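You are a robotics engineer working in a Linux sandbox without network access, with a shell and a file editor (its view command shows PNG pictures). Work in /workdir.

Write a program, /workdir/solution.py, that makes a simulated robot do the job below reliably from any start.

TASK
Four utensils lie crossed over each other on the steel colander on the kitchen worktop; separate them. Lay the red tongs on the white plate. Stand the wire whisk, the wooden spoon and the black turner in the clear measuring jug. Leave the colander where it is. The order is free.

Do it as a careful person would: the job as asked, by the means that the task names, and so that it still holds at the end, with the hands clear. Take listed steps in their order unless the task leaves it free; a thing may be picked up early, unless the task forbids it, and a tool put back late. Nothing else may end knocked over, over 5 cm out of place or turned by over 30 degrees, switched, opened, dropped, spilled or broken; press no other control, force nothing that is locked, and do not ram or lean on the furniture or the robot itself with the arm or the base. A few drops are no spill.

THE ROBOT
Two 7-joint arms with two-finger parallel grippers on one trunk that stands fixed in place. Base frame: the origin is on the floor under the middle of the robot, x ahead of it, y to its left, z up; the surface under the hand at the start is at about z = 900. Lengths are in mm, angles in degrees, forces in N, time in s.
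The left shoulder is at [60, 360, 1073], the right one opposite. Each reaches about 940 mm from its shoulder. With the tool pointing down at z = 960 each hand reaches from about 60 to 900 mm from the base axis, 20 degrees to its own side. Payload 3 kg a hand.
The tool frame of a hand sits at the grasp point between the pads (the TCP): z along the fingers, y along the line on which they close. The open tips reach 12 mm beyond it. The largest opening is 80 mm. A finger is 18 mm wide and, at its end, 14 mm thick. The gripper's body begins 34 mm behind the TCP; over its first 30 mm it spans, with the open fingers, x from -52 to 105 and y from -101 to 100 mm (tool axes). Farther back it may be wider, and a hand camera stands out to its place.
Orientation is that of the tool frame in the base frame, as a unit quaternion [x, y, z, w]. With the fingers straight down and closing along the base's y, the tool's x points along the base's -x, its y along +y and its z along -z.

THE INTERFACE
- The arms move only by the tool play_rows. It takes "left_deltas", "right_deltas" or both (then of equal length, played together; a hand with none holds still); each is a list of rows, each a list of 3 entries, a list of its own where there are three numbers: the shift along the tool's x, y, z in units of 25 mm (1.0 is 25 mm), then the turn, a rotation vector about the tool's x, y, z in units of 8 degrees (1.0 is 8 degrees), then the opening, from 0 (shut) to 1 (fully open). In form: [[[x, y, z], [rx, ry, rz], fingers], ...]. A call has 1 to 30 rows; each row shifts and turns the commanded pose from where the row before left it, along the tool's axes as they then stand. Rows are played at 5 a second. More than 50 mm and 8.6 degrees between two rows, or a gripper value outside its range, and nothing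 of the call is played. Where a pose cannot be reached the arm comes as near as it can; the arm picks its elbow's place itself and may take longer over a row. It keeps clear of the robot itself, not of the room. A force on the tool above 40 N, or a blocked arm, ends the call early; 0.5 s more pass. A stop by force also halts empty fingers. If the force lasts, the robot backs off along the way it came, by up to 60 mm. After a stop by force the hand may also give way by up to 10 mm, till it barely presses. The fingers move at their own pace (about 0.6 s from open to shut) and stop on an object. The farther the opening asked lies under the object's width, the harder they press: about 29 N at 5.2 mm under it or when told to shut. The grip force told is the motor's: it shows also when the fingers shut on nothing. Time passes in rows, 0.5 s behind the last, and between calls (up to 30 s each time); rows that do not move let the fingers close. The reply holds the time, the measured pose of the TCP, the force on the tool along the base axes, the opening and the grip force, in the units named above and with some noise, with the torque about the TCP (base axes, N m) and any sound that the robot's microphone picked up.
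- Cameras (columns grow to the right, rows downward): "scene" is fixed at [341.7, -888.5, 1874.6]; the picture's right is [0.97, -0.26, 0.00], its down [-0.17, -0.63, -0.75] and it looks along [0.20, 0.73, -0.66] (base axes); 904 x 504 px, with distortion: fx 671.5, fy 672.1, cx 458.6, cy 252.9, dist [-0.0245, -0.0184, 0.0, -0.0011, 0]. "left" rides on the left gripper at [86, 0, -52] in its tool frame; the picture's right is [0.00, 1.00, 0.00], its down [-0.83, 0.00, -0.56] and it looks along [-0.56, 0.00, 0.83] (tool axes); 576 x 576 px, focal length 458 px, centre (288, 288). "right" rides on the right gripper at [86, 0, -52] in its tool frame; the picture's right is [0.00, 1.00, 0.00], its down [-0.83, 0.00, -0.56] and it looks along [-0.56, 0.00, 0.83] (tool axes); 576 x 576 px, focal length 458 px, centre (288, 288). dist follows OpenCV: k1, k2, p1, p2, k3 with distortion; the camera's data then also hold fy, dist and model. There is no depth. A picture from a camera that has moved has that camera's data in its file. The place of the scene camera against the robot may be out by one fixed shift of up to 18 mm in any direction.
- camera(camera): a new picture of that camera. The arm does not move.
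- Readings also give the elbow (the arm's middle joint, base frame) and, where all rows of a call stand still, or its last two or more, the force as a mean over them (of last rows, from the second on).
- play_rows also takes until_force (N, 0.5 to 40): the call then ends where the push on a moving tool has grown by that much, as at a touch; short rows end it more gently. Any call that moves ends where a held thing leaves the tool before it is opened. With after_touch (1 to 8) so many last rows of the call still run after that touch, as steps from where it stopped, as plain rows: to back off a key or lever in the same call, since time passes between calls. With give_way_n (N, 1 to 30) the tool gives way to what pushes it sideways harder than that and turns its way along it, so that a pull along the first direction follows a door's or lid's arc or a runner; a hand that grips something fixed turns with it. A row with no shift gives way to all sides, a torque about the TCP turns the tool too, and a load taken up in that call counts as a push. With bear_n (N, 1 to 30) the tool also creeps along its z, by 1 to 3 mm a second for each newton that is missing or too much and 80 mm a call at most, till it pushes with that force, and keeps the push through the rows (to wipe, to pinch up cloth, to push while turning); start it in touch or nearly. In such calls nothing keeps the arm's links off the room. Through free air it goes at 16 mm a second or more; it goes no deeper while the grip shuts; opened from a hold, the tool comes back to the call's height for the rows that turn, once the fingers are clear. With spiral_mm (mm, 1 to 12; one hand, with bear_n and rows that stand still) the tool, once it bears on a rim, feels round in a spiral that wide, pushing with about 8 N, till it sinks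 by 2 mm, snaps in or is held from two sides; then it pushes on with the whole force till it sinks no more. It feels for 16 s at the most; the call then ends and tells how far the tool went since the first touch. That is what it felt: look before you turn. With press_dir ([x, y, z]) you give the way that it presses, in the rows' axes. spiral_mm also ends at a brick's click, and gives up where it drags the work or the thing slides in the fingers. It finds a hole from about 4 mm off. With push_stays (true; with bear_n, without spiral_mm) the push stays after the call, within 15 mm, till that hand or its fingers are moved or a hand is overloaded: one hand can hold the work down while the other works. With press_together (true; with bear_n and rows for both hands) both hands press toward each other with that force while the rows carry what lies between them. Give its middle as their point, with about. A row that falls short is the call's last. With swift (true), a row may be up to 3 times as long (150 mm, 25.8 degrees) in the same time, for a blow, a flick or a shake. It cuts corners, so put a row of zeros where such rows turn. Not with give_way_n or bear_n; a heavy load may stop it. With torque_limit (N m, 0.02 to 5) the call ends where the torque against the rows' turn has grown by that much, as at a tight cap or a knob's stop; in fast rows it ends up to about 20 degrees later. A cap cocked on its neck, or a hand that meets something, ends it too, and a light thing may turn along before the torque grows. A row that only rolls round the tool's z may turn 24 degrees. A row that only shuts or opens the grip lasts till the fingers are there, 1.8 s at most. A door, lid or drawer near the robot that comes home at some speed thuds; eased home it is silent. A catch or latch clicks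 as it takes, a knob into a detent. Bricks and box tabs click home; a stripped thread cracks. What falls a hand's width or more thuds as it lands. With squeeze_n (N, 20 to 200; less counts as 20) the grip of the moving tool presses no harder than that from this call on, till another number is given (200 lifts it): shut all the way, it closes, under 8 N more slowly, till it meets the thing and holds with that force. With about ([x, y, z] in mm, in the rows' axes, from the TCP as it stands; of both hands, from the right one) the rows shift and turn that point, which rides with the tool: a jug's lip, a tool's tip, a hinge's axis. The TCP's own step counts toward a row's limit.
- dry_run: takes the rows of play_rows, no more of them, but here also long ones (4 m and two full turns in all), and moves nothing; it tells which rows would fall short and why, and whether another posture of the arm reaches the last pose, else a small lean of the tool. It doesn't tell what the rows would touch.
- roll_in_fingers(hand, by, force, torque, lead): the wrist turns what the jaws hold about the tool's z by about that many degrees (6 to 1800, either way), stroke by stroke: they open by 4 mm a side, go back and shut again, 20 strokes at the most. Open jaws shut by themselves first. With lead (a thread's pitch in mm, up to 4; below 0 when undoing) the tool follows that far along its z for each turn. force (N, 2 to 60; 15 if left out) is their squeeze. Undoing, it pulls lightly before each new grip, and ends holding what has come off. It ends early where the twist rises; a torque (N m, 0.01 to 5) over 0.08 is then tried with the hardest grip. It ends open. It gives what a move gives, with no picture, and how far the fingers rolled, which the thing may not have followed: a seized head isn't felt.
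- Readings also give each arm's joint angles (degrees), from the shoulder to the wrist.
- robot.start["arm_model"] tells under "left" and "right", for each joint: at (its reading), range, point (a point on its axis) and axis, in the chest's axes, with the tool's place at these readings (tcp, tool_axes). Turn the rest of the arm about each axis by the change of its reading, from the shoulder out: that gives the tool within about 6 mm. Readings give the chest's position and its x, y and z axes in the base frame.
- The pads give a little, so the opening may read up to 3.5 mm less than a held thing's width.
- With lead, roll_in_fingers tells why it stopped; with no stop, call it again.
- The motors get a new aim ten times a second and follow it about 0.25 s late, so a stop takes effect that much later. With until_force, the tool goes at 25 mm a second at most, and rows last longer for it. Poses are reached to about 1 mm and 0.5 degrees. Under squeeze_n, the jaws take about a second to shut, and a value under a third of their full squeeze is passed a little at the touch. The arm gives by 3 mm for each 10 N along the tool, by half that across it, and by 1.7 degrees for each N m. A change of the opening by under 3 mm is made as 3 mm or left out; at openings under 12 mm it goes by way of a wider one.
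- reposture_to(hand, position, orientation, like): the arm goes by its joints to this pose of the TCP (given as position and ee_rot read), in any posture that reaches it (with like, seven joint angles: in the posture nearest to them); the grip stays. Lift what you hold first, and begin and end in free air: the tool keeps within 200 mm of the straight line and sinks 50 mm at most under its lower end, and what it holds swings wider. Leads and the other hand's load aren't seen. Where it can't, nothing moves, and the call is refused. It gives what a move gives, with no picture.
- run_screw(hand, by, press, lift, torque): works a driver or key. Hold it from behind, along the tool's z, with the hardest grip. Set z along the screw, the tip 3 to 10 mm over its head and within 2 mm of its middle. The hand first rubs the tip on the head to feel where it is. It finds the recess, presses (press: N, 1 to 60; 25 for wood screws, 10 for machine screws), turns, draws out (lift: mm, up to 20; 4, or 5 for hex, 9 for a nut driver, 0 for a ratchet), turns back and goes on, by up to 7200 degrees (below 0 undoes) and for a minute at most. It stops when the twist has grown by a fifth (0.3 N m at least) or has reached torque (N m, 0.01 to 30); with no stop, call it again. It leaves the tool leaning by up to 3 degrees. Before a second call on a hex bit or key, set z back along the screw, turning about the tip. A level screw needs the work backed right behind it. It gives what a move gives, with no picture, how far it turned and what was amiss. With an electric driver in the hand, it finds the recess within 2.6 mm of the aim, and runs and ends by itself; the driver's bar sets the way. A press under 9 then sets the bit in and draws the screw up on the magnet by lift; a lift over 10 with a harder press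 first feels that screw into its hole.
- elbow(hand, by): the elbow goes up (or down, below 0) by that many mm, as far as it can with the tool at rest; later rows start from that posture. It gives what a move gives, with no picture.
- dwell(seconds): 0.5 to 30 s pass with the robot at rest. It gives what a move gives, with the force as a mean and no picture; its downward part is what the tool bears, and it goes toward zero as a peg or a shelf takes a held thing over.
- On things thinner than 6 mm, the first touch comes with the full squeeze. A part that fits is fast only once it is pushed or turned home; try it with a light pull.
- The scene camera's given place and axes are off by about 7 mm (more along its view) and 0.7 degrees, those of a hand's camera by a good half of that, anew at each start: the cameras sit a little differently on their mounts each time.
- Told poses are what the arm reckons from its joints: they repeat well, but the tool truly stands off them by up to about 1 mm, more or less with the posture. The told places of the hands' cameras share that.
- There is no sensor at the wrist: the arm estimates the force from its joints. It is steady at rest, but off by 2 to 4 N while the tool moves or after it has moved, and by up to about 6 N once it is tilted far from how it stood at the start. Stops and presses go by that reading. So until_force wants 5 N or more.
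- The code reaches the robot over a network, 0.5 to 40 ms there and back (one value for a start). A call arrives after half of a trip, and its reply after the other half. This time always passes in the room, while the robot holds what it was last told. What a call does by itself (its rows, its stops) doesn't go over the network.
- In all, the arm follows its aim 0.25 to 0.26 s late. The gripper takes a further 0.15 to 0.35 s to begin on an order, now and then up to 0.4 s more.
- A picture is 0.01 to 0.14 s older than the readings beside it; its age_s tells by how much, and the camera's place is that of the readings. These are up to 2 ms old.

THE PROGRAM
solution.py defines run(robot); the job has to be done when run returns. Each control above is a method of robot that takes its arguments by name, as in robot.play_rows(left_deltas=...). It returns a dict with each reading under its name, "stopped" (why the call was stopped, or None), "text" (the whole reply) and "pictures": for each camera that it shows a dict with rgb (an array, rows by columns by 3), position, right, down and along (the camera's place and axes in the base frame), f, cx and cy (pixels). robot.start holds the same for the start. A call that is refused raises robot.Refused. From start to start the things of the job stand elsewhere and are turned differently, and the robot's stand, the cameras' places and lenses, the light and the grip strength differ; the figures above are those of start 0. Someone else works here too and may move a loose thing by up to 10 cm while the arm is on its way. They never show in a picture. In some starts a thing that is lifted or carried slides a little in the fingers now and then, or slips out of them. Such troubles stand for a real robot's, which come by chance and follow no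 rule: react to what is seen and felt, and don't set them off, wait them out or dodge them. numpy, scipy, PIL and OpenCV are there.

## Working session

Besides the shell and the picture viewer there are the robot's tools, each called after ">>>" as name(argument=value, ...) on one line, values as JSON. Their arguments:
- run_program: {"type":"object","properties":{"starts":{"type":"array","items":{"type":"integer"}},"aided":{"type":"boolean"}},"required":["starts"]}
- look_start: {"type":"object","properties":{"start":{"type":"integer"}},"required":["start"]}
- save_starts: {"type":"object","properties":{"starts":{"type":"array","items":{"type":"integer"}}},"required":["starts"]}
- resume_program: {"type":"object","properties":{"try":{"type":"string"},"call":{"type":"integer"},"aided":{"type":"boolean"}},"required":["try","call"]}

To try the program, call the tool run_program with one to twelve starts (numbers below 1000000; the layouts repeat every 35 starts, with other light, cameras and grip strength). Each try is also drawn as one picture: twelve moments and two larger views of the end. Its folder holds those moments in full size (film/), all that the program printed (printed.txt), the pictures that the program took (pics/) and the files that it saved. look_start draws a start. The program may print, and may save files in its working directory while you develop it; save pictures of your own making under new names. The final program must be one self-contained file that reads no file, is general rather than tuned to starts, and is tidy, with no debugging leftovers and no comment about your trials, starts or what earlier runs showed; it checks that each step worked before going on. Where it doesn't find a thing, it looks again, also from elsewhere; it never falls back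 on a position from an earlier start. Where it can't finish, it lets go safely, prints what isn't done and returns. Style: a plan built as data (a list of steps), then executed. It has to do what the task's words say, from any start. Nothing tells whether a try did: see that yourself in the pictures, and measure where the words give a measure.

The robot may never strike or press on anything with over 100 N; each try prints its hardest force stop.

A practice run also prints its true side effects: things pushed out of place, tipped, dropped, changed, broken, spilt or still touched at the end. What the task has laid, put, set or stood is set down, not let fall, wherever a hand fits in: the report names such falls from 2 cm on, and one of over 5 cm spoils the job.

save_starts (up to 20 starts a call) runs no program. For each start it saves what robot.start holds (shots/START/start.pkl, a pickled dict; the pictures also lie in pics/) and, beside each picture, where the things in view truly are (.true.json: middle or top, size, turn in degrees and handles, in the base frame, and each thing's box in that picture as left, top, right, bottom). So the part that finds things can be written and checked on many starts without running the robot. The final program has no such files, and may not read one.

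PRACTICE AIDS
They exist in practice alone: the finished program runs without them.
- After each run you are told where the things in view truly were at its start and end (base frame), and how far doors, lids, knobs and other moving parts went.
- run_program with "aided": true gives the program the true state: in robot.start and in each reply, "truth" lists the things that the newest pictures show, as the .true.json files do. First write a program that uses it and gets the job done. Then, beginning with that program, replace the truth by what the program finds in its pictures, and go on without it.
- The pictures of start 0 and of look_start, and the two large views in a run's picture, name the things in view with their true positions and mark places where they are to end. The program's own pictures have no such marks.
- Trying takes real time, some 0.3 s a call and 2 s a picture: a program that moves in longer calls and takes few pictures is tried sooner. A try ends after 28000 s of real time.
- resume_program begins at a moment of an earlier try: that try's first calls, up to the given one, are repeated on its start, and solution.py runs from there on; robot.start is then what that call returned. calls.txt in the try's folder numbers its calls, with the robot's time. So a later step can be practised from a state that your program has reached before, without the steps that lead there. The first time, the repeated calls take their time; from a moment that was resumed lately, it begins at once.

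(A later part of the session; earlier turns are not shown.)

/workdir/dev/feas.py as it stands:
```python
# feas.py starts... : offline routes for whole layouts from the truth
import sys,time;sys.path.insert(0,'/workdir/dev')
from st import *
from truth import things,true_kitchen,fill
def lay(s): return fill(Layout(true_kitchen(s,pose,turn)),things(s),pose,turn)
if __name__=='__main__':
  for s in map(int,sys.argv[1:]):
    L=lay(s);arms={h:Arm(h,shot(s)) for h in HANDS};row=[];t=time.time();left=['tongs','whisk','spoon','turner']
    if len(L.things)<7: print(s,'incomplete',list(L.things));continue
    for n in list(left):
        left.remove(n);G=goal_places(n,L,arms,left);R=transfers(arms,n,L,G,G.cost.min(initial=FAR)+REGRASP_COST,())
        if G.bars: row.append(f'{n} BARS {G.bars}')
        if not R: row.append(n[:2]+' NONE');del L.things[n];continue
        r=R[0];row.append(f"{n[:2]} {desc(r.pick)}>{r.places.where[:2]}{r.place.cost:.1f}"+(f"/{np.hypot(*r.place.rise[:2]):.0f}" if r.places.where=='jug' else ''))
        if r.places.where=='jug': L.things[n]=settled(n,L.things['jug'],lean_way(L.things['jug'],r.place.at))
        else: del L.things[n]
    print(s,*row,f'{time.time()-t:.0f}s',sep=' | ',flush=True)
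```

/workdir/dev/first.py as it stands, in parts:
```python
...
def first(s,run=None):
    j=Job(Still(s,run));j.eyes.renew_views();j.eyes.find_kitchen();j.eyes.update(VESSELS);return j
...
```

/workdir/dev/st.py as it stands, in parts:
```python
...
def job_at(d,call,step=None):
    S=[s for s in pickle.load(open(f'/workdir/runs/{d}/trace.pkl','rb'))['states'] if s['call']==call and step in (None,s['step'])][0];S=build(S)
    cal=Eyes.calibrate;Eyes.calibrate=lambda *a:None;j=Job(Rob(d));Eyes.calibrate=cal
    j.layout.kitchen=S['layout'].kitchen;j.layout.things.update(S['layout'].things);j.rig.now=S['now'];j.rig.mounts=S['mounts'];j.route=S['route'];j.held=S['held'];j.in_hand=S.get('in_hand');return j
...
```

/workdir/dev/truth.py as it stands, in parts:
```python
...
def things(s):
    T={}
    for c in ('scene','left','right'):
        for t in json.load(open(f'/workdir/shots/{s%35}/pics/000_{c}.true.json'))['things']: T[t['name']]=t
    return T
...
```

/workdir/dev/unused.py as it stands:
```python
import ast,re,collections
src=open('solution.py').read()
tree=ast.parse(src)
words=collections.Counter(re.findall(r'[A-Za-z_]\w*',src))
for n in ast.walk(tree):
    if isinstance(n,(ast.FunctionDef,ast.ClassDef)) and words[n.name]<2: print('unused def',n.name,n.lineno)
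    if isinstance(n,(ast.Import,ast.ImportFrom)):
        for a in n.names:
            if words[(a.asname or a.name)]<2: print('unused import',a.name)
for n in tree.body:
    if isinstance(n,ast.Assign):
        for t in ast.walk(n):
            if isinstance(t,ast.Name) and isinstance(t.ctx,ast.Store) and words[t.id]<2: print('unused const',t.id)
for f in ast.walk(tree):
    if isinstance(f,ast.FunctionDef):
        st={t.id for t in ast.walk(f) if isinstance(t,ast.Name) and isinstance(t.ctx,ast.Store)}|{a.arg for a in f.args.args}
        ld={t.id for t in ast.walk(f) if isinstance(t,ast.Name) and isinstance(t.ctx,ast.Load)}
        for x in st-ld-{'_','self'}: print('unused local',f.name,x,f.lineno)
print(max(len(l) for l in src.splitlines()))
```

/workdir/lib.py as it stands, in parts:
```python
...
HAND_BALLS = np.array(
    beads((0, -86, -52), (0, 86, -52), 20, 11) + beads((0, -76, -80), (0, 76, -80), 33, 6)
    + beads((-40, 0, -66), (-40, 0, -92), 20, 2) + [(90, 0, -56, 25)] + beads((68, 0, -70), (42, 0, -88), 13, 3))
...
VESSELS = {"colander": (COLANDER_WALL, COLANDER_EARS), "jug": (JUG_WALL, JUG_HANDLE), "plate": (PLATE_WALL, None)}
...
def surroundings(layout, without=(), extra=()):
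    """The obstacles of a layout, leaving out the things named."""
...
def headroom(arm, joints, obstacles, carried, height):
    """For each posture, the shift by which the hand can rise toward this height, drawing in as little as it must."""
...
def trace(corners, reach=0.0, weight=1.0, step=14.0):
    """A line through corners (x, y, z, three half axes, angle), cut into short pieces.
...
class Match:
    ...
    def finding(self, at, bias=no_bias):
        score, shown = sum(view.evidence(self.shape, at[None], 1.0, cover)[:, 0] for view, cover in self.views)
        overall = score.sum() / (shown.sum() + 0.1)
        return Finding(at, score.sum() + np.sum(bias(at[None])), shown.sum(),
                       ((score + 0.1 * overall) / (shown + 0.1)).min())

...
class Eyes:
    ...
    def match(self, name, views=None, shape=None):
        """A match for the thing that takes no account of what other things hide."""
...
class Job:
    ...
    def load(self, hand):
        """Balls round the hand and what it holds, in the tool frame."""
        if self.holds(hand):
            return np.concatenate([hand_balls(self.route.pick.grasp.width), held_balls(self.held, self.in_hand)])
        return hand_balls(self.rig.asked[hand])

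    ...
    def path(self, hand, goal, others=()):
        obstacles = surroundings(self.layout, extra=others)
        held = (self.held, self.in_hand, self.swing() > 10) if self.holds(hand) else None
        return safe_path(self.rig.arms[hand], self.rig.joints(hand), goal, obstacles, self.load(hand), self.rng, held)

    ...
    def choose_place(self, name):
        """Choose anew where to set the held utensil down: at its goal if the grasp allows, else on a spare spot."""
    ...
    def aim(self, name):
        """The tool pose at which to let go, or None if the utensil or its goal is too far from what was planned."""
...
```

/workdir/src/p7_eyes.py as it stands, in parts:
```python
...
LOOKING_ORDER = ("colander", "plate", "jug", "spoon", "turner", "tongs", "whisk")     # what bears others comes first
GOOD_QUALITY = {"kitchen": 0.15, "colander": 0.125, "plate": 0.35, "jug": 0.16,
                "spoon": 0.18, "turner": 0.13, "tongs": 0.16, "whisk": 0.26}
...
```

```bash
cd /workdir && export OMP_NUM_THREADS=1 OPENBLAS_NUM_THREADS=1 && cat > /tmp/f2.py <<'EOF'
import sys;sys.path.insert(0,'/workdir/dev')
from first import *
for s in map(int,sys.argv[1:]):
    j=first(s);T=lay(s%35);row=[]
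    for n in VESSELS:
        a=j.layout.things.get(n)
        row.append(f"{n[:3]} "+('none' if a is None else f"{np.linalg.norm((a-T.things[n])[:3,3]):3.0f} q{j.eyes.match(n).finding(a).quality:.2f}" if n in T.things else '?'))
    print(s,*row,sep=' | ',flush=True)
EOF
L=$(ls shots | sort -n); A=$(echo $L | tr ' ' '\n' | awk 'NR%2==0'); B=$(echo $L | tr ' ' '\n' | awk 'NR%2==1'); time (python3 /tmp/f2.py $A > /tmp/a.txt 2>&1 & python3 /tmp/f2.py $B > /tmp/b.txt 2>&1; wait); sort -n /tmp/a.txt /tmp/b.txt; python3 dev/unused.py
```

```text
0 | col   3 q0.21 | jug   1 q0.37 | pla   3 q0.87
1 | col   9 q0.20 | jug  18 q0.21 | pla   1 q0.61
2 | col   4 q0.21 | jug   1 q0.31 | pla   2 q0.80
3 | col   1 q0.31 | jug   3 q0.43 | pla   1 q0.83
4 | col   1 q0.20 | jug   1 q0.31 | pla   1 q0.78
5 | col   2 q0.24 | jug   3 q0.25 | pla   5 q0.77
6 | col   4 q0.19 | jug   3 q0.43 | pla   2 q0.77
7 | col   7 q0.23 | jug   9 q0.33 | pla   5 q0.53
8 | col   4 q0.22 | jug   7 q0.30 | pla   7 q0.48
9 | col   3 q0.34 | jug   2 q0.43 | pla   1 q0.69
10 | col   2 q0.35 | jug   3 q0.39 | pla   3 q0.74
11 | col   2 q0.37 | jug   1 q0.43 | pla   2 q0.85
12 | col   2 q0.21 | jug   4 q0.48 | pla   2 q0.85
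13 | col   5 q0.32 | jug   2 q0.44 | pla   3 q0.74
14 | col   3 q0.36 | jug   1 q0.28 | pla   4 q0.85
15 | col   3 q0.27 | jug   3 q0.29 | pla   1 q0.90
16 | col   1 q0.27 | jug   0 q0.34 | pla   2 q0.70
17 | col   5 q0.28 | jug   4 q0.33 | pla   7 q0.73
18 | col   2 q0.24 | jug   4 q0.37 | pla   1 q0.78
19 | col   1 q0.30 | jug   2 q0.41 | pla   3 q0.68
20 | col   2 q0.28 | jug   2 q0.25 | pla   5 q0.88
21 | col   4 q0.23 | jug   1 q0.29 | pla   0 q0.83
22 | col   5 q0.18 | jug   3 q0.42 | pla   3 q0.83
23 | col   3 q0.32 | jug   3 q0.42 | pla   4 q0.79
24 | col   5 q0.27 | jug   2 q0.29 | pla   5 q0.75
25 | col  40 q0.14 | jug   2 q0.24 | pla   3 q0.71
26 | col   3 q0.26 | jug   4 q0.30 | pla   2 q0.62
27 | col   6 q0.24 | jug   4 q0.41 | pla   4 q0.83
28 | col   8 q0.25 | jug   4 q0.49 | pla   4 q0.84
29 | col   7 q0.27 | jug   3 q0.43 | pla   4 q0.70
30 | col   2 q0.30 | jug   2 q0.39 | pla   5 q0.88
31 | col   4 q0.34 | jug   5 q0.48 | pla   3 q0.84
32 | col   4 q0.32 | jug   2 q0.26 | pla   6 q0.78
33 | col   2 q0.30 | jug   0 q0.54 | pla   3 q0.89
34 | col   8 q0.26 | jug   4 q0.42 | pla   5 q0.81
35 | col   2 q0.24 | jug   4 q0.54 | pla   2 q0.85
36 | col   6 q0.24 | jug   3 q0.21 | pla   4 q0.77
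1010 | col   4 q0.31 | jug   5 q0.41 | pla   4 q0.79
1013 | col   2 q0.21 | jug none | pla   1 q0.78
1014 | col   1 q0.30 | jug   1 q0.46 | pla   3 q0.79
1037 | col   5 q0.14 | jug   2 q0.45 | pla   2 q0.80
120
real	2m57.169s
user	5m38.700s
sys	0m1.058s
```

```bash
cd /workdir && export OMP_NUM_THREADS=1 OPENBLAS_NUM_THREADS=1 && sed -i 's/"colander": 0.125/"colander": 0.15/' src/p7_eyes.py && python3 build.py && python3 dev/unused.py && rm -rf /tmp/src_v13 && cp -r src /tmp/src_v13 && cat > /tmp/t_lift.py <<'EOF'
import sys,time;sys.path.insert(0,'/workdir/dev')
from st import *
run='026_start92';SS=pickle.load(open(f'/workdir/runs/{run}/trace.pkl','rb'))['states']
s=[s for s in SS if s['step']=='put'][0];j=job_at(run,s['call'],'put');h=j.route.pick.hand
print(j.held,headroom(j.rig.arms[h],j.route.pick.exit[None],surroundings(j.layout),j.load(h),80)[0],j.aim(j.held) is not None)
j.detours[j.held]=1;j.choose_place(j.held);print(j.route.places.where,j.route.places.brush,j.aim(j.held) is not None)
print(headroom(j.rig.arms[h],np.zeros((0,7)),surroundings(j.layout),HAND_BALLS,80).shape)
EOF
python3 /tmp/t_lift.py
```

```text
120
tongs [-64.8  26.4  70. ] True
plate 0.0 True
(0, 3)
```

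>>> run_program(starts=[1045,1049,1072,1018,1044,1042,1048,1015])

```text
start 1045: the program ran to its end; ended at 759 s after 397 calls; force stops 0; side effects: none; picture: runs/032_start1045/film.png
truly, at the start (base frame, mm): tongs middle [846.0, -135.0, 1048.0], turned -83.0 degrees; dinner plate middle [680.0, 145.0, 912.0], turned -90.0 degrees; whisk middle [959.0, -123.0, 1043.0], turned -74.0 degrees; measuring jug middle [624.0, -265.0, 972.0], turned -90.0 degrees; wooden spoon middle [878.0, -186.0, 1032.0], turned 7.0 degrees; turner middle [868.0, -98.0, 1032.0], turned 6.0 degrees; colander middle [872.0, -137.0, 962.0], turned 7.0 degrees; microwave timer dial middle [794.0, -189.0, 1500.0], turned to 0.0 degrees (shut 0.0, open 300.0); microwave door middle [822.0, 36.0, 1542.0], turned to 0.0 degrees (shut 0.0, open 100.0)
truly, at the end (base frame, mm): tongs middle [683.0, 134.0, 939.0], turned -60.0 degrees; dinner plate middle [680.0, 145.0, 912.0], turned -90.0 degrees; whisk middle [658.0, -269.0, 1033.0], turned -82.0 degrees; measuring jug middle [623.0, -264.0, 972.0], turned -91.0 degrees; wooden spoon middle [629.0, -288.0, 1029.0], turned -79.0 degrees; turner middle [629.0, -189.0, 1036.0], turned 68.0 degrees; colander middle [872.0, -137.0, 962.0], turned 7.0 degrees; microwave door middle [822.0, 36.0, 1542.0], turned to 0.0 degrees (shut 0.0, open 100.0); microwave timer dial middle [794.0, -189.0, 1500.0], turned to 0.0 degrees (shut 0.0, open 300.0); front left hob knob middle [523.0, -385.0, 815.0], turned to 0.0 degrees (shut 0.0, open 240.0)
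truly, parts that move: microwave timer dial turns from 0 (shut) to 300 (open) degrees: 0 at the start, 0 to 0 on the way, 0 at the end; microwave door turns from 0 (shut) to 100 (open) degrees: 0 at the start, 0 to 0 on the way, 0 at the end; front left hob knob turns from 0 (shut) to 240 (open) degrees: 0 at the start, 0 to 0 on the way, 0 at the end; back left hob knob turns from 0 (shut) to 240 (open) degrees: 0 at the start, 0 to 0 on the way, 0 at the end; oven function knob turns from 0 (shut) to 120 (open) degrees: 0 at the start, 0 to 0 on the way, 0 at the end; top kitchen drawer slides from 0 (shut) to 410 (open) mm: 0 at the start, 0 to 0 on the way, 0 at the end; middle kitchen drawer slides from 0 (shut) to 410 (open) mm: 0 at the start, 0 to 0 on the way, 0 at the end; oven temperature knob turns from 0 (shut) to 250 (open) degrees: 0 at the start, 0 to 0 on the way, 0 at the end
Planning anew: it is hard to reach the whisk.
Planning anew: the whisk was laid down for a new grasp.
Planning anew: the spoon was laid down for a new grasp.
Planning anew: the turner was laid down for a new grasp.
All four utensils are in place.

start 1049: the program ran to its end; ended at 535 s after 280 calls; force stops 0; side effects: none; picture: runs/032_start1049/film.png
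truly, at the start (base frame, mm): tongs middle [877.0, -140.0, 1048.0], turned 6.0 degrees; dinner plate middle [730.0, 195.0, 912.0], turned -90.0 degrees; whisk middle [867.0, -26.0, 1044.0], turned 17.0 degrees; measuring jug middle [674.0, -215.0, 972.0], turned -90.0 degrees; wooden spoon middle [928.0, -109.0, 1032.0], turned 96.0 degrees; turner middle [840.0, -117.0, 1032.0], turned 95.0 degrees; colander middle [879.0, -114.0, 962.0], turned 96.0 degrees; microwave timer dial middle [844.0, -139.0, 1500.0], turned to 0.0 degrees (shut 0.0, open 300.0)
truly, at the end (base frame, mm): tongs middle [730.0, 211.0, 936.0], turned 30.0 degrees; dinner plate middle [730.0, 195.0, 912.0], turned -90.0 degrees; whisk middle [655.0, -226.0, 1029.0], turned -92.0 degrees; measuring jug middle [673.0, -215.0, 972.0], turned -90.0 degrees; wooden spoon middle [668.0, -149.0, 1031.0], turned 67.0 degrees; turner middle [678.0, -256.0, 1040.0], turned -99.0 degrees; colander middle [879.0, -114.0, 962.0], turned 95.0 degrees; microwave door middle [872.0, 86.0, 1542.0], turned to 0.0 degrees (shut 0.0, open 100.0); microwave timer dial middle [844.0, -139.0, 1500.0], turned to 0.0 degrees (shut 0.0, open 300.0); front left hob knob middle [573.0, -335.0, 815.0], turned to 0.0 degrees (shut 0.0, open 240.0); back left hob knob middle [573.0, -390.0, 815.0], turned to 0.0 degrees (shut 0.0, open 240.0)
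truly, parts that move: microwave timer dial turns from 0 (shut) to 300 (open) degrees: 0 at the start, 0 to 0 on the way, 0 at the end; front left hob knob turns from 0 (shut) to 240 (open) degrees: 0 at the start, 0 to 0 on the way, 0 at the end; back left hob knob turns from 0 (shut) to 240 (open) degrees: 0 at the start, 0 to 0 on the way, 0 at the end; oven function knob turns from 0 (shut) to 120 (open) degrees: 0 at the start, 0 to 0 on the way, 0 at the end; microwave door turns from 0 (shut) to 100 (open) degrees: 0 at the start, 0 to 0 on the way, 0 at the end; top kitchen drawer slides from 0 (shut) to 410 (open) mm: 0 at the start, 0 to 0 on the way, 0 at the end; fridge door turns from 0 (shut) to 82 (open) degrees: 0 at the start, 0 to 0 on the way, 0 at the end; middle kitchen drawer slides from 0 (shut) to 410 (open) mm: 0 at the start, 0 to 0 on the way, 0 at the end
Planning anew: the whisk was laid down for a new grasp.
Planning anew: it is hard to reach the spoon.
All four utensils are in place.

start 1072: the program ran to its end; ended at 632 s after 324 calls; force stops 0; side effects: none; picture: runs/032_start1072/film.png
truly, at the start (base frame, mm): tongs middle [891.0, 16.0, 1048.0], turned 180.0 degrees; dinner plate middle [630.0, 145.0, 912.0], turned -90.0 degrees; whisk middle [888.0, -98.0, 1044.0], turned -169.0 degrees; measuring jug middle [595.0, -150.0, 972.0], turned -122.0 degrees; wooden spoon middle [837.0, -9.0, 1032.0], turned -90.0 degrees; turner middle [926.0, -10.0, 1032.0], turned -91.0 degrees; colander middle [886.0, -9.0, 962.0], turned -90.0 degrees; hood light switch middle [775.0, -380.0, 1395.0], turned to 7.0 degrees (shut -7.0, open 7.0); fridge door middle [463.0, 635.0, 1317.0], turned to 0.0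 degrees (shut 0.0, open 82.0); microwave door middle [772.0, 36.0, 1542.0], turned to 0.0 degrees (shut 0.0, open 100.0)
truly, at the end (base frame, mm): tongs middle [653.0, 155.0, 936.0], turned -48.0 degrees; dinner plate middle [633.0, 144.0, 912.0], turned -93.0 degrees; whisk middle [577.0, -163.0, 1032.0], turned -122.0 degrees; measuring jug middle [595.0, -146.0, 972.0], turned -121.0 degrees; wooden spoon middle [554.0, -130.0, 1041.0], turned -137.0 degrees; turner middle [634.0, -80.0, 1033.0], turned 70.0 degrees; colander middle [888.0, -8.0, 962.0], turned -93.0 degrees; microwave door middle [772.0, 36.0, 1542.0], turned to 0.0 degrees (shut 0.0, open 100.0); hood light switch middle [775.0, -380.0, 1395.0], turned to 7.0 degrees (shut -7.0, open 7.0)
truly, parts that move: hood light switch turns from -7 (shut) to 7 (open) degrees: 7 at the start, 7 to 7 on the way, 7 at the end; fridge door turns from 0 (shut) to 82 (open) degrees: 0 at the start, 0 to 0 on the way, 0 at the end; microwave door turns from 0 (shut) to 100 (open) degrees: 0 at the start, 0 to 0 on the way, 0 at the end; top kitchen drawer slides from 0 (shut) to 410 (open) mm: 0 at the start, 0 to 0 on the way, 0 at the end; front left hob knob turns from 0 (shut) to 240 (open) degrees: 0 at the start, 0 to 0 on the way, 0 at the end; middle kitchen drawer slides from 0 (shut) to 410 (open) mm: 0 at the start, 0 to 0 on the way, 0 at the end; hood fan slider slides from 0 (shut) to 60 (open) mm: 0 at the start, 0 to 0 on the way, 0 at the end; back left hob knob turns from 0 (shut) to 240 (open) degrees: 0 at the start, 0 to 0 on the way, 0 at the end
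Trouble in lift: the spoon slipped out of the fingers.
Planning anew: it is hard to reach the turner.
Planning anew: in the jug, the spoon would bar the way to the turner.
Planning anew: the spoon was laid down for a new grasp.
All four utensils are in place.

start 1018: the program ran to its end; ended at 627 s after 334 calls; force stops 0; side effects: none; picture: runs/032_start1018/film.png
truly, at the start (base frame, mm): tongs middle [839.0, -112.0, 1048.0], turned -99.0 degrees; dinner plate middle [663.0, 173.0, 912.0], turned -170.0 degrees; whisk middle [951.0, -131.0, 1044.0], turned -87.0 degrees; measuring jug middle [624.0, -265.0, 972.0], turned -90.0 degrees; wooden spoon middle [856.0, -169.0, 1032.0], turned -9.0 degrees; turner middle [870.0, -81.0, 1032.0], turned -9.0 degrees; colander middle [863.0, -120.0, 962.0], turned -9.0 degrees; hood light switch middle [825.0, -380.0, 1395.0], turned to 7.0 degrees (shut -7.0, open 7.0)
truly, at the end (base frame, mm): tongs middle [657.0, 153.0, 939.0], turned -160.0 degrees; dinner plate middle [663.0, 173.0, 912.0], turned -170.0 degrees; whisk middle [621.0, -274.0, 1033.0], turned -86.0 degrees; measuring jug middle [624.0, -265.0, 972.0], turned -90.0 degrees; wooden spoon middle [592.0, -281.0, 1034.0], turned -102.0 degrees; turner middle [632.0, -190.0, 1040.0], turned 101.0 degrees; colander middle [863.0, -120.0, 962.0], turned -9.0 degrees; hood light switch middle [825.0, -380.0, 1395.0], turned to 7.0 degrees (shut -7.0, open 7.0)
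truly, parts that move: hood light switch turns from -7 (shut) to 7 (open) degrees: 7 at the start, 7 to 7 on the way, 7 at the end; front left hob knob turns from 0 (shut) to 240 (open) degrees: 0 at the start, 0 to 0 on the way, 0 at the end; back left hob knob turns from 0 (shut) to 240 (open) degrees: 0 at the start, 0 to 0 on the way, 0 at the end; oven function knob turns from 0 (shut) to 120 (open) degrees: 0 at the start, 0 to 0 on the way, 0 at the end; top kitchen drawer slides from 0 (shut) to 410 (open) mm: 0 at the start, 0 to 0 on the way, 0 at the end; fridge door turns from 0 (shut) to 82 (open) degrees: 0 at the start, 0 to 0 on the way, 0 at the end; middle kitchen drawer slides from 0 (shut) to 410 (open) mm: 0 at the start, 0 to 0 on the way, 0 at the end; microwave door turns from 0 (shut) to 100 (open) degrees: 0 at the start, 0 to 0 on the way, 0 at the end
Trouble in lift: the right arm was stopped: stopped in row 3 (right hand): the held thing left the tool; the commanded pose is now the measured one.
Trouble in back_off: the whisk slipped out of the fingers.
Planning anew: it is hard to reach the whisk.
Planning anew: the turner was laid down for a new grasp.
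All four utensils are in place.

start 1044: the program ran to its end; ended at 796 s after 412 calls; force stops 0; side effects: none; picture: runs/032_start1044/film.png
truly, at the start (base frame, mm): tongs middle [871.0, -135.0, 1048.0], turned -82.0 degrees; dinner plate middle [597.0, 173.0, 912.0], turned 71.0 degrees; whisk middle [984.0, -120.0, 1044.0], turned -71.0 degrees; measuring jug middle [597.0, -62.0, 972.0], turned 2.0 degrees; wooden spoon middle [904.0, -185.0, 1032.0], turned 8.0 degrees; turner middle [892.0, -97.0, 1032.0], turned 8.0 degrees; colander middle [897.0, -136.0, 962.0], turned 8.0 degrees; hood light switch middle [775.0, -380.0, 1395.0], turned to 7.0 degrees (shut -7.0, open 7.0); microwave door middle [772.0, 36.0, 1542.0], turned to 0.0 degrees (shut 0.0, open 100.0)
truly, at the end (base frame, mm): tongs middle [610.0, 184.0, 936.0], turned -19.0 degrees; dinner plate middle [597.0, 173.0, 912.0], turned 71.0 degrees; whisk middle [580.0, -27.0, 1029.0], turned 105.0 degrees; measuring jug middle [596.0, -63.0, 972.0], turned 2.0 degrees; wooden spoon middle [600.0, -97.0, 1029.0], turned -51.0 degrees; turner middle [532.0, -33.0, 1043.0], turned 125.0 degrees; colander middle [897.0, -136.0, 962.0], turned 8.0 degrees; hood light switch middle [775.0, -380.0, 1395.0], turned to 7.0 degrees (shut -7.0, open 7.0); microwave door middle [772.0, 36.0, 1542.0], turned to 0.0 degrees (shut 0.0, open 100.0); front left hob knob middle [473.0, -385.0, 815.0], turned to 0.0 degrees (shut 0.0, open 240.0); back left hob knob middle [473.0, -440.0, 815.0], turned to 0.0 degrees (shut 0.0, open 240.0)
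truly, parts that move: hood light switch turns from -7 (shut) to 7 (open) degrees: 7 at the start, 7 to 7 on the way, 7 at the end; microwave door turns from 0 (shut) to 100 (open) degrees: 0 at the start, 0 to 0 on the way, 0 at the end; top kitchen drawer slides from 0 (shut) to 410 (open) mm: 0 at the start, 0 to 0 on the way, 0 at the end; front left hob knob turns from 0 (shut) to 240 (open) degrees: 0 at the start, 0 to 0 on the way, 0 at the end; middle kitchen drawer slides from 0 (shut) to 410 (open) mm: 0 at the start, 0 to 0 on the way, 0 at the end; microwave turntable turns from 0 (shut) to 90 (open) degrees: 0 at the start, 0 to 0 on the way, 0 at the end; back left hob knob turns from 0 (shut) to 240 (open) degrees: 0 at the start, 0 to 0 on the way, 0 at the end; oven function knob turns from 0 (shut) to 120 (open) degrees: 0 at the start, 0 to 0 on the way, 0 at the end
Planning anew: it is hard to reach the whisk.
Planning anew: the whisk was laid down for a new grasp.
Planning anew: the spoon was laid down for a new grasp.
Planning anew: the turner was laid down for a new grasp.
All four utensils are in place.

start 1042: the program ran to its end; ended at 721 s after 362 calls; force stops 0; side effects: none; picture: runs/032_start1042/film.png
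truly, at the start (base frame, mm): tongs middle [879.0, -5.0, 1048.0], turned 5.0 degrees; dinner plate middle [630.0, 195.0, 912.0], turned -90.0 degrees; whisk middle [872.0, 109.0, 1044.0], turned 15.0 degrees; measuring jug middle [545.0, -203.0, 972.0], turned -93.0 degrees; wooden spoon middle [931.0, 25.0, 1032.0], turned 95.0 degrees; turner middle [842.0, 18.0, 1032.0], turned 94.0 degrees; colander middle [882.0, 21.0, 962.0], turned 95.0 degrees; microwave timer dial middle [744.0, -138.0, 1500.0], turned to 0.0 degrees (shut 0.0, open 300.0); fridge door middle [463.0, 685.0, 1317.0], turned to 0.0 degrees (shut 0.0, open 82.0); microwave door middle [772.0, 86.0, 1542.0], turned to 0.0 degrees (shut 0.0, open 100.0)
truly, at the end (base frame, mm): tongs middle [637.0, 211.0, 939.0], turned 21.0 degrees; dinner plate middle [630.0, 195.0, 912.0], turned -90.0 degrees; whisk middle [510.0, -175.0, 1035.0], turned 137.0 degrees; measuring jug middle [543.0, -201.0, 972.0], turned -89.0 degrees; wooden spoon middle [582.0, -194.0, 1031.0], turned -28.0 degrees; turner middle [588.0, -216.0, 1037.0], turned -27.0 degrees; colander middle [882.0, 21.0, 962.0], turned 95.0 degrees; microwave timer dial middle [744.0, -138.0, 1500.0], turned to 0.0 degrees (shut 0.0, open 300.0); front left hob knob middle [473.0, -335.0, 815.0], turned to 0.0 degrees (shut 0.0, open 240.0); back left hob knob middle [473.0, -390.0, 815.0], turned to 0.0 degrees (shut 0.0, open 240.0); oven function knob middle [472.0, -458.0, 818.0], turned to 0.0 degrees (shut 0.0, open 120.0)
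truly, parts that move: microwave timer dial turns from 0 (shut) to 300 (open) degrees: 0 at the start, 0 to 0 on the way, 0 at the end; fridge door turns from 0 (shut) to 82 (open) degrees: 0 at the start, 0 to 0 on the way, 0 at the end; microwave door turns from 0 (shut) to 100 (open) degrees: 0 at the start, 0 to 0 on the way, 0 at the end; front left hob knob turns from 0 (shut) to 240 (open) degrees: 0 at the start, 0 to 0 on the way, 0 at the end; back left hob knob turns from 0 (shut) to 240 (open) degrees: 0 at the start, 0 to 0 on the way, 0 at the end; top kitchen drawer slides from 0 (shut) to 410 (open) mm: 0 at the start, 0 to 0 on the way, 0 at the end; middle kitchen drawer slides from 0 (shut) to 410 (open) mm: 0 at the start, 0 to 0 on the way, 0 at the end; microwave turntable turns from 0 (shut) to 90 (open) degrees: 0 at the start, 0 to 0 on the way, 0 at the end
Trouble in approach: no way for the left arm.
Planning anew: the whisk was laid down for a new grasp.
Planning anew: it is hard to reach the spoon.
Planning anew: the whisk was laid down for a new grasp.
All four utensils are in place.

start 1048: the program ran to its end; ended at 642 s after 302 calls; force stops 0; side effects: none; picture: runs/032_start1048/film.png
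truly, at the start (base frame, mm): tongs middle [746.0, -23.0, 1048.0], turned -105.0 degrees; dinner plate middle [717.0, 316.0, 912.0], turned -50.0 degrees; whisk middle [837.0, -50.0, 1049.0], turned -107.0 degrees; measuring jug middle [460.0, -62.0, 972.0], turned 87.0 degrees; wooden spoon middle [756.0, -82.0, 1032.0], turned -15.0 degrees; turner middle [780.0, 4.0, 1032.0], turned -15.0 degrees; colander middle [769.0, -34.0, 962.0], turned -15.0 degrees; microwave timer dial middle [644.0, -38.0, 1500.0], turned to 0.0 degrees (shut 0.0, open 300.0); microwave door middle [672.0, 186.0, 1542.0], turned to 0.0 degrees (shut 0.0, open 100.0)
truly, at the end (base frame, mm): tongs middle [736.0, 317.0, 939.0], turned -39.0 degrees; dinner plate middle [717.0, 316.0, 912.0], turned -50.0 degrees; whisk middle [462.0, -119.0, 1029.0], turned -91.0 degrees; measuring jug middle [455.0, -75.0, 972.0], turned 72.0 degrees; wooden spoon middle [468.0, -47.0, 1035.0], turned 32.0 degrees; turner middle [411.0, -46.0, 1042.0], turned 112.0 degrees; colander middle [769.0, -34.0, 962.0], turned -15.0 degrees; microwave timer dial middle [644.0, -38.0, 1500.0], turned to 0.0 degrees (shut 0.0, open 300.0)
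truly, parts that move: microwave timer dial turns from 0 (shut) to 300 (open) degrees: 0 at the start, 0 to 0 on the way, 0 at the end; microwave door turns from 0 (shut) to 100 (open) degrees: 0 at the start, 0 to 0 on the way, 0 at the end; top kitchen drawer slides from 0 (shut) to 410 (open) mm: 0 at the start, 0 to 0 on the way, 0 at the end; front left hob knob turns from 0 (shut) to 240 (open) degrees: 0 at the start, 0 to 0 on the way, 0 at the end; back left hob knob turns from 0 (shut) to 240 (open) degrees: 0 at the start, 0 to 0 on the way, 0 at the end; hood fan slider slides from 0 (shut) to 60 (open) mm: 0 at the start, 0 to 0 on the way, 0 at the end; oven function knob turns from 0 (shut) to 120 (open) degrees: 0 at the start, 0 to 0 on the way, 0 at the end; oven temperature knob turns from 0 (shut) to 250 (open) degrees: 0 at the start, 0 to 0 on the way, 0 at the end
All four utensils are in place.

start 1015: the program ran to its end; ended at 412 s after 222 calls; force stops 0; side effects: none; picture: runs/032_start1015/film.png
truly, at the start (base frame, mm): tongs middle [831.0, -48.0, 1048.0], turned 81.0 degrees; dinner plate middle [580.0, 245.0, 912.0], turned -90.0 degrees; whisk middle [706.0, -33.0, 1048.0], turned 100.0 degrees; measuring jug middle [524.0, -165.0, 972.0], turned -90.0 degrees; wooden spoon middle [815.0, 10.0, 1032.0], turned 171.0 degrees; turner middle [800.0, -78.0, 1032.0], turned 170.0 degrees; colander middle [807.0, -39.0, 962.0], turned 170.0 degrees; microwave timer dial middle [694.0, -88.0, 1500.0], turned to 0.0 degrees (shut 0.0, open 300.0); microwave power dial middle [694.0, -88.0, 1590.0], turned to 180.0 degrees (shut 0.0, open 180.0); microwave door middle [722.0, 136.0, 1542.0], turned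 to 0.0 degrees (shut 0.0, open 100.0)
truly, at the end (base frame, mm): tongs middle [563.0, 242.0, 939.0], turned 150.0 degrees; dinner plate middle [580.0, 245.0, 912.0], turned -90.0 degrees; whisk middle [543.0, -180.0, 1029.0], turned -20.0 degrees; measuring jug middle [523.0, -164.0, 972.0], turned -90.0 degrees; wooden spoon middle [567.0, -149.0, 1036.0], turned 3.0 degrees; turner middle [467.0, -153.0, 1039.0], turned -160.0 degrees; colander middle [807.0, -39.0, 962.0], turned 170.0 degrees; microwave timer dial middle [694.0, -88.0, 1500.0], turned to 0.0 degrees (shut 0.0, open 300.0); microwave power dial middle [694.0, -88.0, 1590.0], turned to 180.0 degrees (shut 0.0, open 180.0); microwave door middle [722.0, 136.0, 1542.0], turned to 0.0 degrees (shut 0.0, open 100.0); microwave turntable middle [868.0, 128.0, 1459.0], turned to 0.0 degrees (shut 0.0, open 90.0)
truly, parts that move: microwave timer dial turns from 0 (shut) to 300 (open) degrees: 0 at the start, 0 to 0 on the way, 0 at the end; microwave power dial turns from 0 (shut) to 180 (open) degrees: 180 at the start, 180 to 180 on the way, 180 at the end; microwave door turns from 0 (shut) to 100 (open) degrees: 0 at the start, 0 to 0 on the way, 0 at the end; front left hob knob turns from 0 (shut) to 240 (open) degrees: 0 at the start, 0 to 0 on the way, 0 at the end; back left hob knob turns from 0 (shut) to 240 (open) degrees: 0 at the start, 0 to 0 on the way, 0 at the end; microwave turntable turns from 0 (shut) to 90 (open) degrees: 0 at the start, 0 to 0 on the way, 0 at the end; top kitchen drawer slides from 0 (shut) to 410 (open) mm: 0 at the start, 0 to 0 on the way, 0 at the end; fridge door turns from 0 (shut) to 82 (open) degrees: 0 at the start, 0 to 0 on the way, 0 at the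 end
All four utensils are in place.
```

```bash
cd /workdir && cat dev/ends.py && python3 dev/ends.py 032 && ls runs/032_start1045 runs/032_start1045/film
```

```text
import sys,glob,cv2,numpy as np
ims=[]
for d in sorted(glob.glob(f'/workdir/runs/{sys.argv[1]}*')):
    im=cv2.imread(d+'/film.png')[600:1000,0:1180];im=np.hstack([im[:,100:640],im[:,760:1160]]);im=cv2.resize(im,None,fx=.75,fy=.75,interpolation=cv2.INTER_AREA)
    cv2.putText(im,d.split('_')[-1],(5,18),0,.6,(0,0,255),2);ims.append(im)
ims+=[0*ims[0]]*(len(ims)%2)
cv2.imwrite('/workdir/v/ov.png',np.vstack([np.hstack(ims[i:i+2]) for i in range(0,len(ims),2)]))
runs/032_start1045:
calls.txt
film
film.png
pics
printed.txt
solution.py

runs/032_start1045/film:
00_0s.png
01_69s.png
02_136s.png
03_226s.png
04_284s.png
05_447s.png
06_498s.png
07_571s.png
08_626s.png
09_676s.png
10_749s.png
11_759s.png
```

View /workdir/v/ov.png

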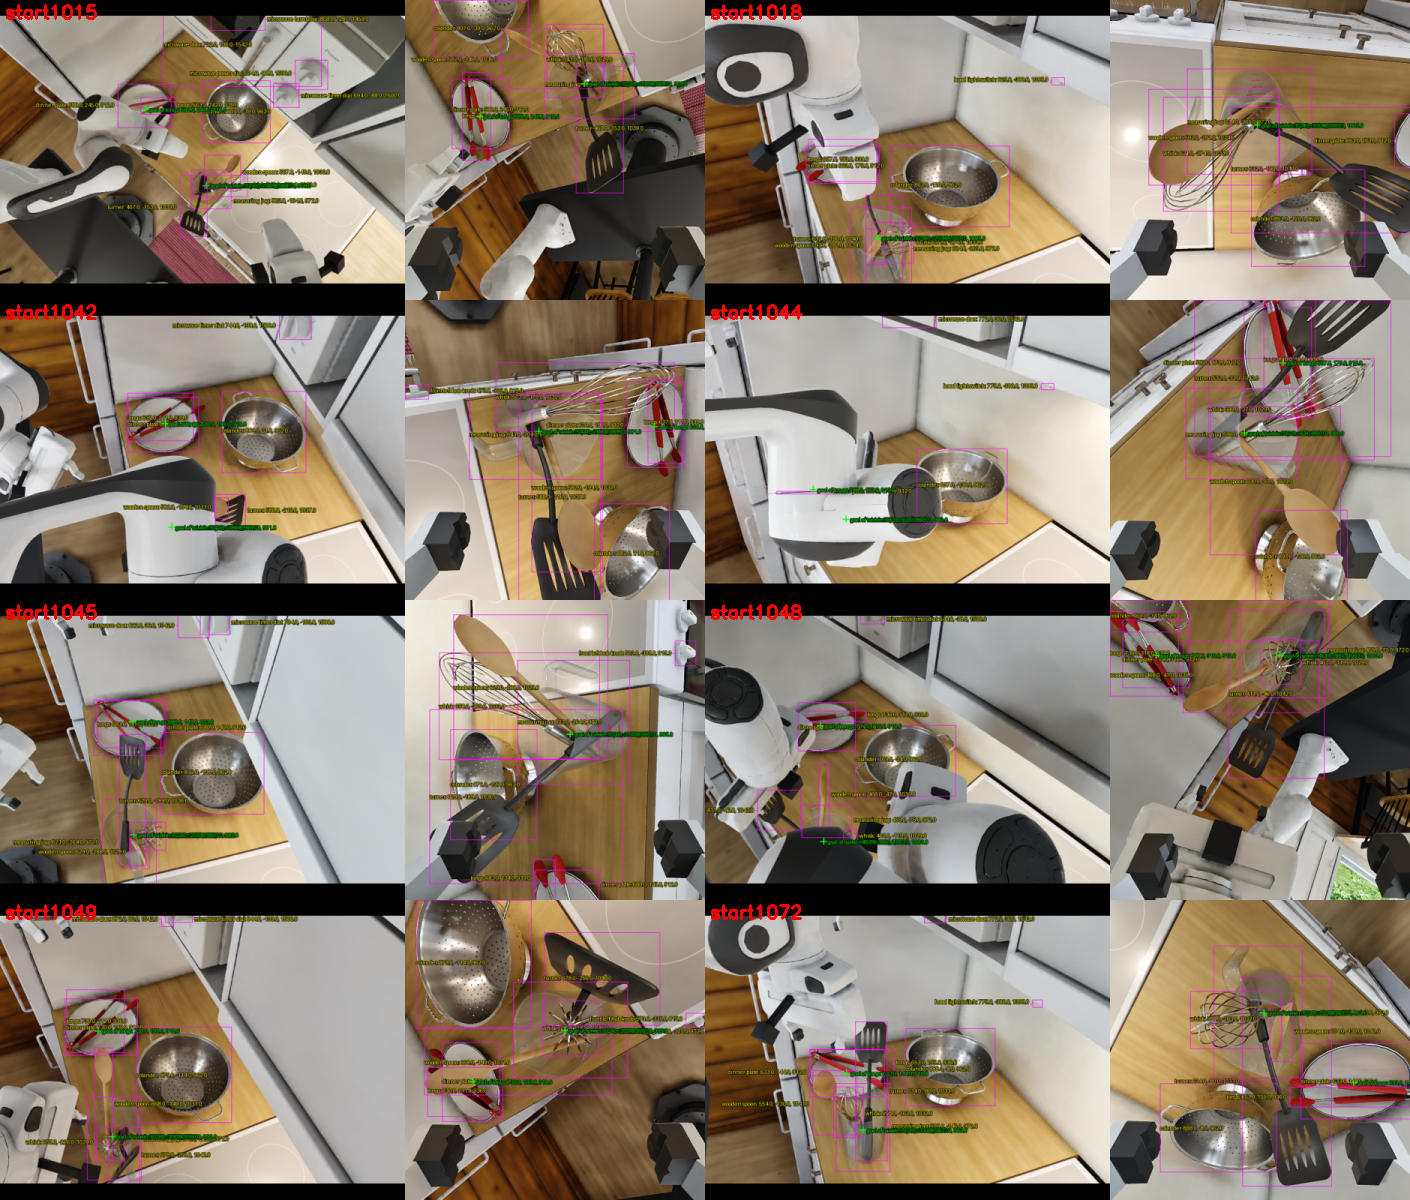

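```bash
cd /workdir && cat dev/m.py; sed -n 60,125p runs/032_start1018/calls.txt | cut -c1-220; ls runs/032_start1018/pics | grep png | tr '\n' ' ' | cut -c1-1500
```

```text
import sys,glob,os
from PIL import Image,ImageDraw
# m.py RUNDIR from to [size] [cams]
run,a,b=sys.argv[1],int(sys.argv[2]),int(sys.argv[3]); S=int(sys.argv[4]) if len(sys.argv)>4 else 300
cams=sys.argv[5] if len(sys.argv)>5 else 'lrs'
fs=[f for f in sorted(glob.glob(f'runs/{run}/pics/*.png'),key=lambda f:int(os.path.basename(f).split('_')[0])) if a<=int(os.path.basename(f).split('_')[0])<=b and os.path.basename(f).split('_')[1][0] in cams]
n=min(len(fs),1800//S); im=Image.new('RGB',(n*S,-(-len(fs)//n)*S))
for i,f in enumerate(fs):
    p=Image.open(f).convert('RGB')
    if p.width>600: p=p.crop((260,20,740,500))
    p=p.resize((S,S),Image.LANCZOS); ImageDraw.Draw(p).text((3,3),os.path.basename(f),fill=(255,0,255)); im.paste(p,(i%n*S,i//n*S))
im.save('v/m.png'); print(len(fs))
60 122.3 s camera
61 139.5 s play_rows
62 141.2 s reposture_to
63 142.4 s reposture_to
64 143.5 s reposture_to
65 145.4 s reposture_to
66 147.3 s reposture_to
67 149.2 s reposture_to
68 149.2 s camera
69 149.3 s camera
70 149.3 s camera
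71 153.3 s play_rows
72 155.3 s play_rows
73 157.4 s play_rows
74 158.3 s play_rows
75 160.6 s play_rows
76 160.6 s camera
77 160.7 s camera
78 160.8 s camera
79 164.1 s play_rows
80 165.9 s reposture_to
81 167.6 s reposture_to
82 169.2 s reposture_to
83 170.5 s reposture_to
84 170.6 s camera
85 170.7 s camera
86 172.2 s reposture_to
87 173.5 s reposture_to
88 175.0 s reposture_to
89 175.0 s camera
90 206.4 s play_rows
91 208.6 s reposture_to
92 211.3 s reposture_to
93 213.3 s reposture_to
94 215.4 s reposture_to
95 216.5 s reposture_to
96 218.0 s reposture_to
97 218.0 s camera
98 218.1 s camera
99 218.2 s camera
100 222.8 s play_rows
101 224.8 s play_rows
102 226.1 s play_rows
103 227.2 s play_rows
104 230.3 s play_rows
105 231.2 s play_rows
106 232.6 s play_rows
107 234.5 s play_rows
108 234.6 s camera
109 234.7 s camera
110 234.7 s camera
111 239.1 s camera
112 239.1 s camera
113 239.2 s camera
114 242.5 s play_rows
115 244.1 s reposture_to
116 245.2 s reposture_to
117 247.2 s reposture_to
118 247.3 s camera
119 247.4 s camera
120 249.2 s reposture_to
121 250.8 s reposture_to
122 250.9 s camera
123 282.0 s play_rows
124 283.7 s reposture_to
125 284.7 s reposture_to
000_left.png 000_right.png 000_scene.png 001_left.png 002_right.png 003_scene.png 008_left.png 009_right.png 014_right.png 028_left.png 029_right.png 030_scene.png 038_left.png 039_right.png 040_scene.png 052_left.png 053_right.png 054_scene.png 058_left.png 059_right.png 060_scene.png 066_left.png 067_right.png 068_scene.png 070_left.png 071_right.png 072_scene.png 082_left.png 083_right.png 084_scene.png 091_left.png 092_right.png 093_scene.png 100_left.png 101_right.png 105_right.png 115_left.png 116_right.png 117_scene.png 127_left.png 128_right.png 129_scene.png 130_left.png 131_right.png 132_scene.png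 137_left.png 138_right.png 141_right.png 151_left.png 152_right.png 153_scene.png 159_left.png 160_right.png 161_scene.png 171_left.png 172_right.png 173_scene.png 176_left.png 177_right.png 178_scene.png 181_left.png 182_right.png 183_scene.png 186_left.png 187_right.png 188_scene.png 191_left.png 192_right.png 193_scene.png 203_left.png 204_right.png 205_scene.png 211_left.png 212_right.png 213_scene.png 230_left.png 231_right.png 232_scene.png 235_left.png 236_right.png 237_scene.png 240_left.png 241_right.png 242_scene.png 245_left.png 246_right.png 247_scene.png 250_left.png 251_right.png 252_scene.png 260_left.png 261_right.png 262_scene.png 268_left.png 269_right.png 270_scene.png 282_left.png 283_right.png 284_scene.png 287_left.png 288_right.png 289_scene.png 294_left.png 295_right.png 296_scene.png 300_left.png 301_right.png 302_scene.png 310_left.png 311_right.p
```

View /workdir/runs/032_start1018/film.png

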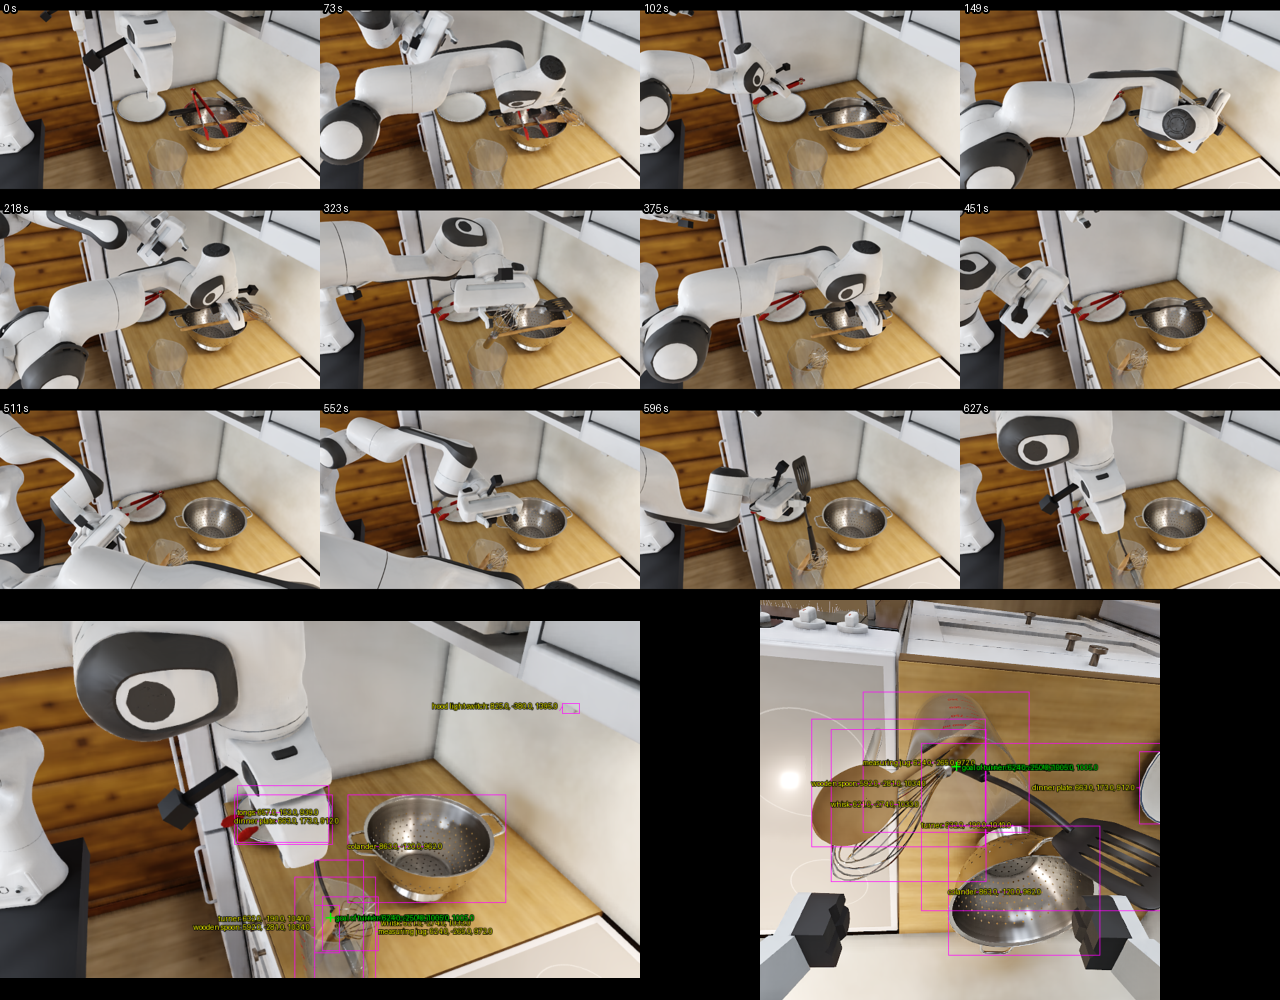

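```bash
cd /workdir && python3 dev/m.py 032_start1018 66 105 400 lrs
```

```text
15
```

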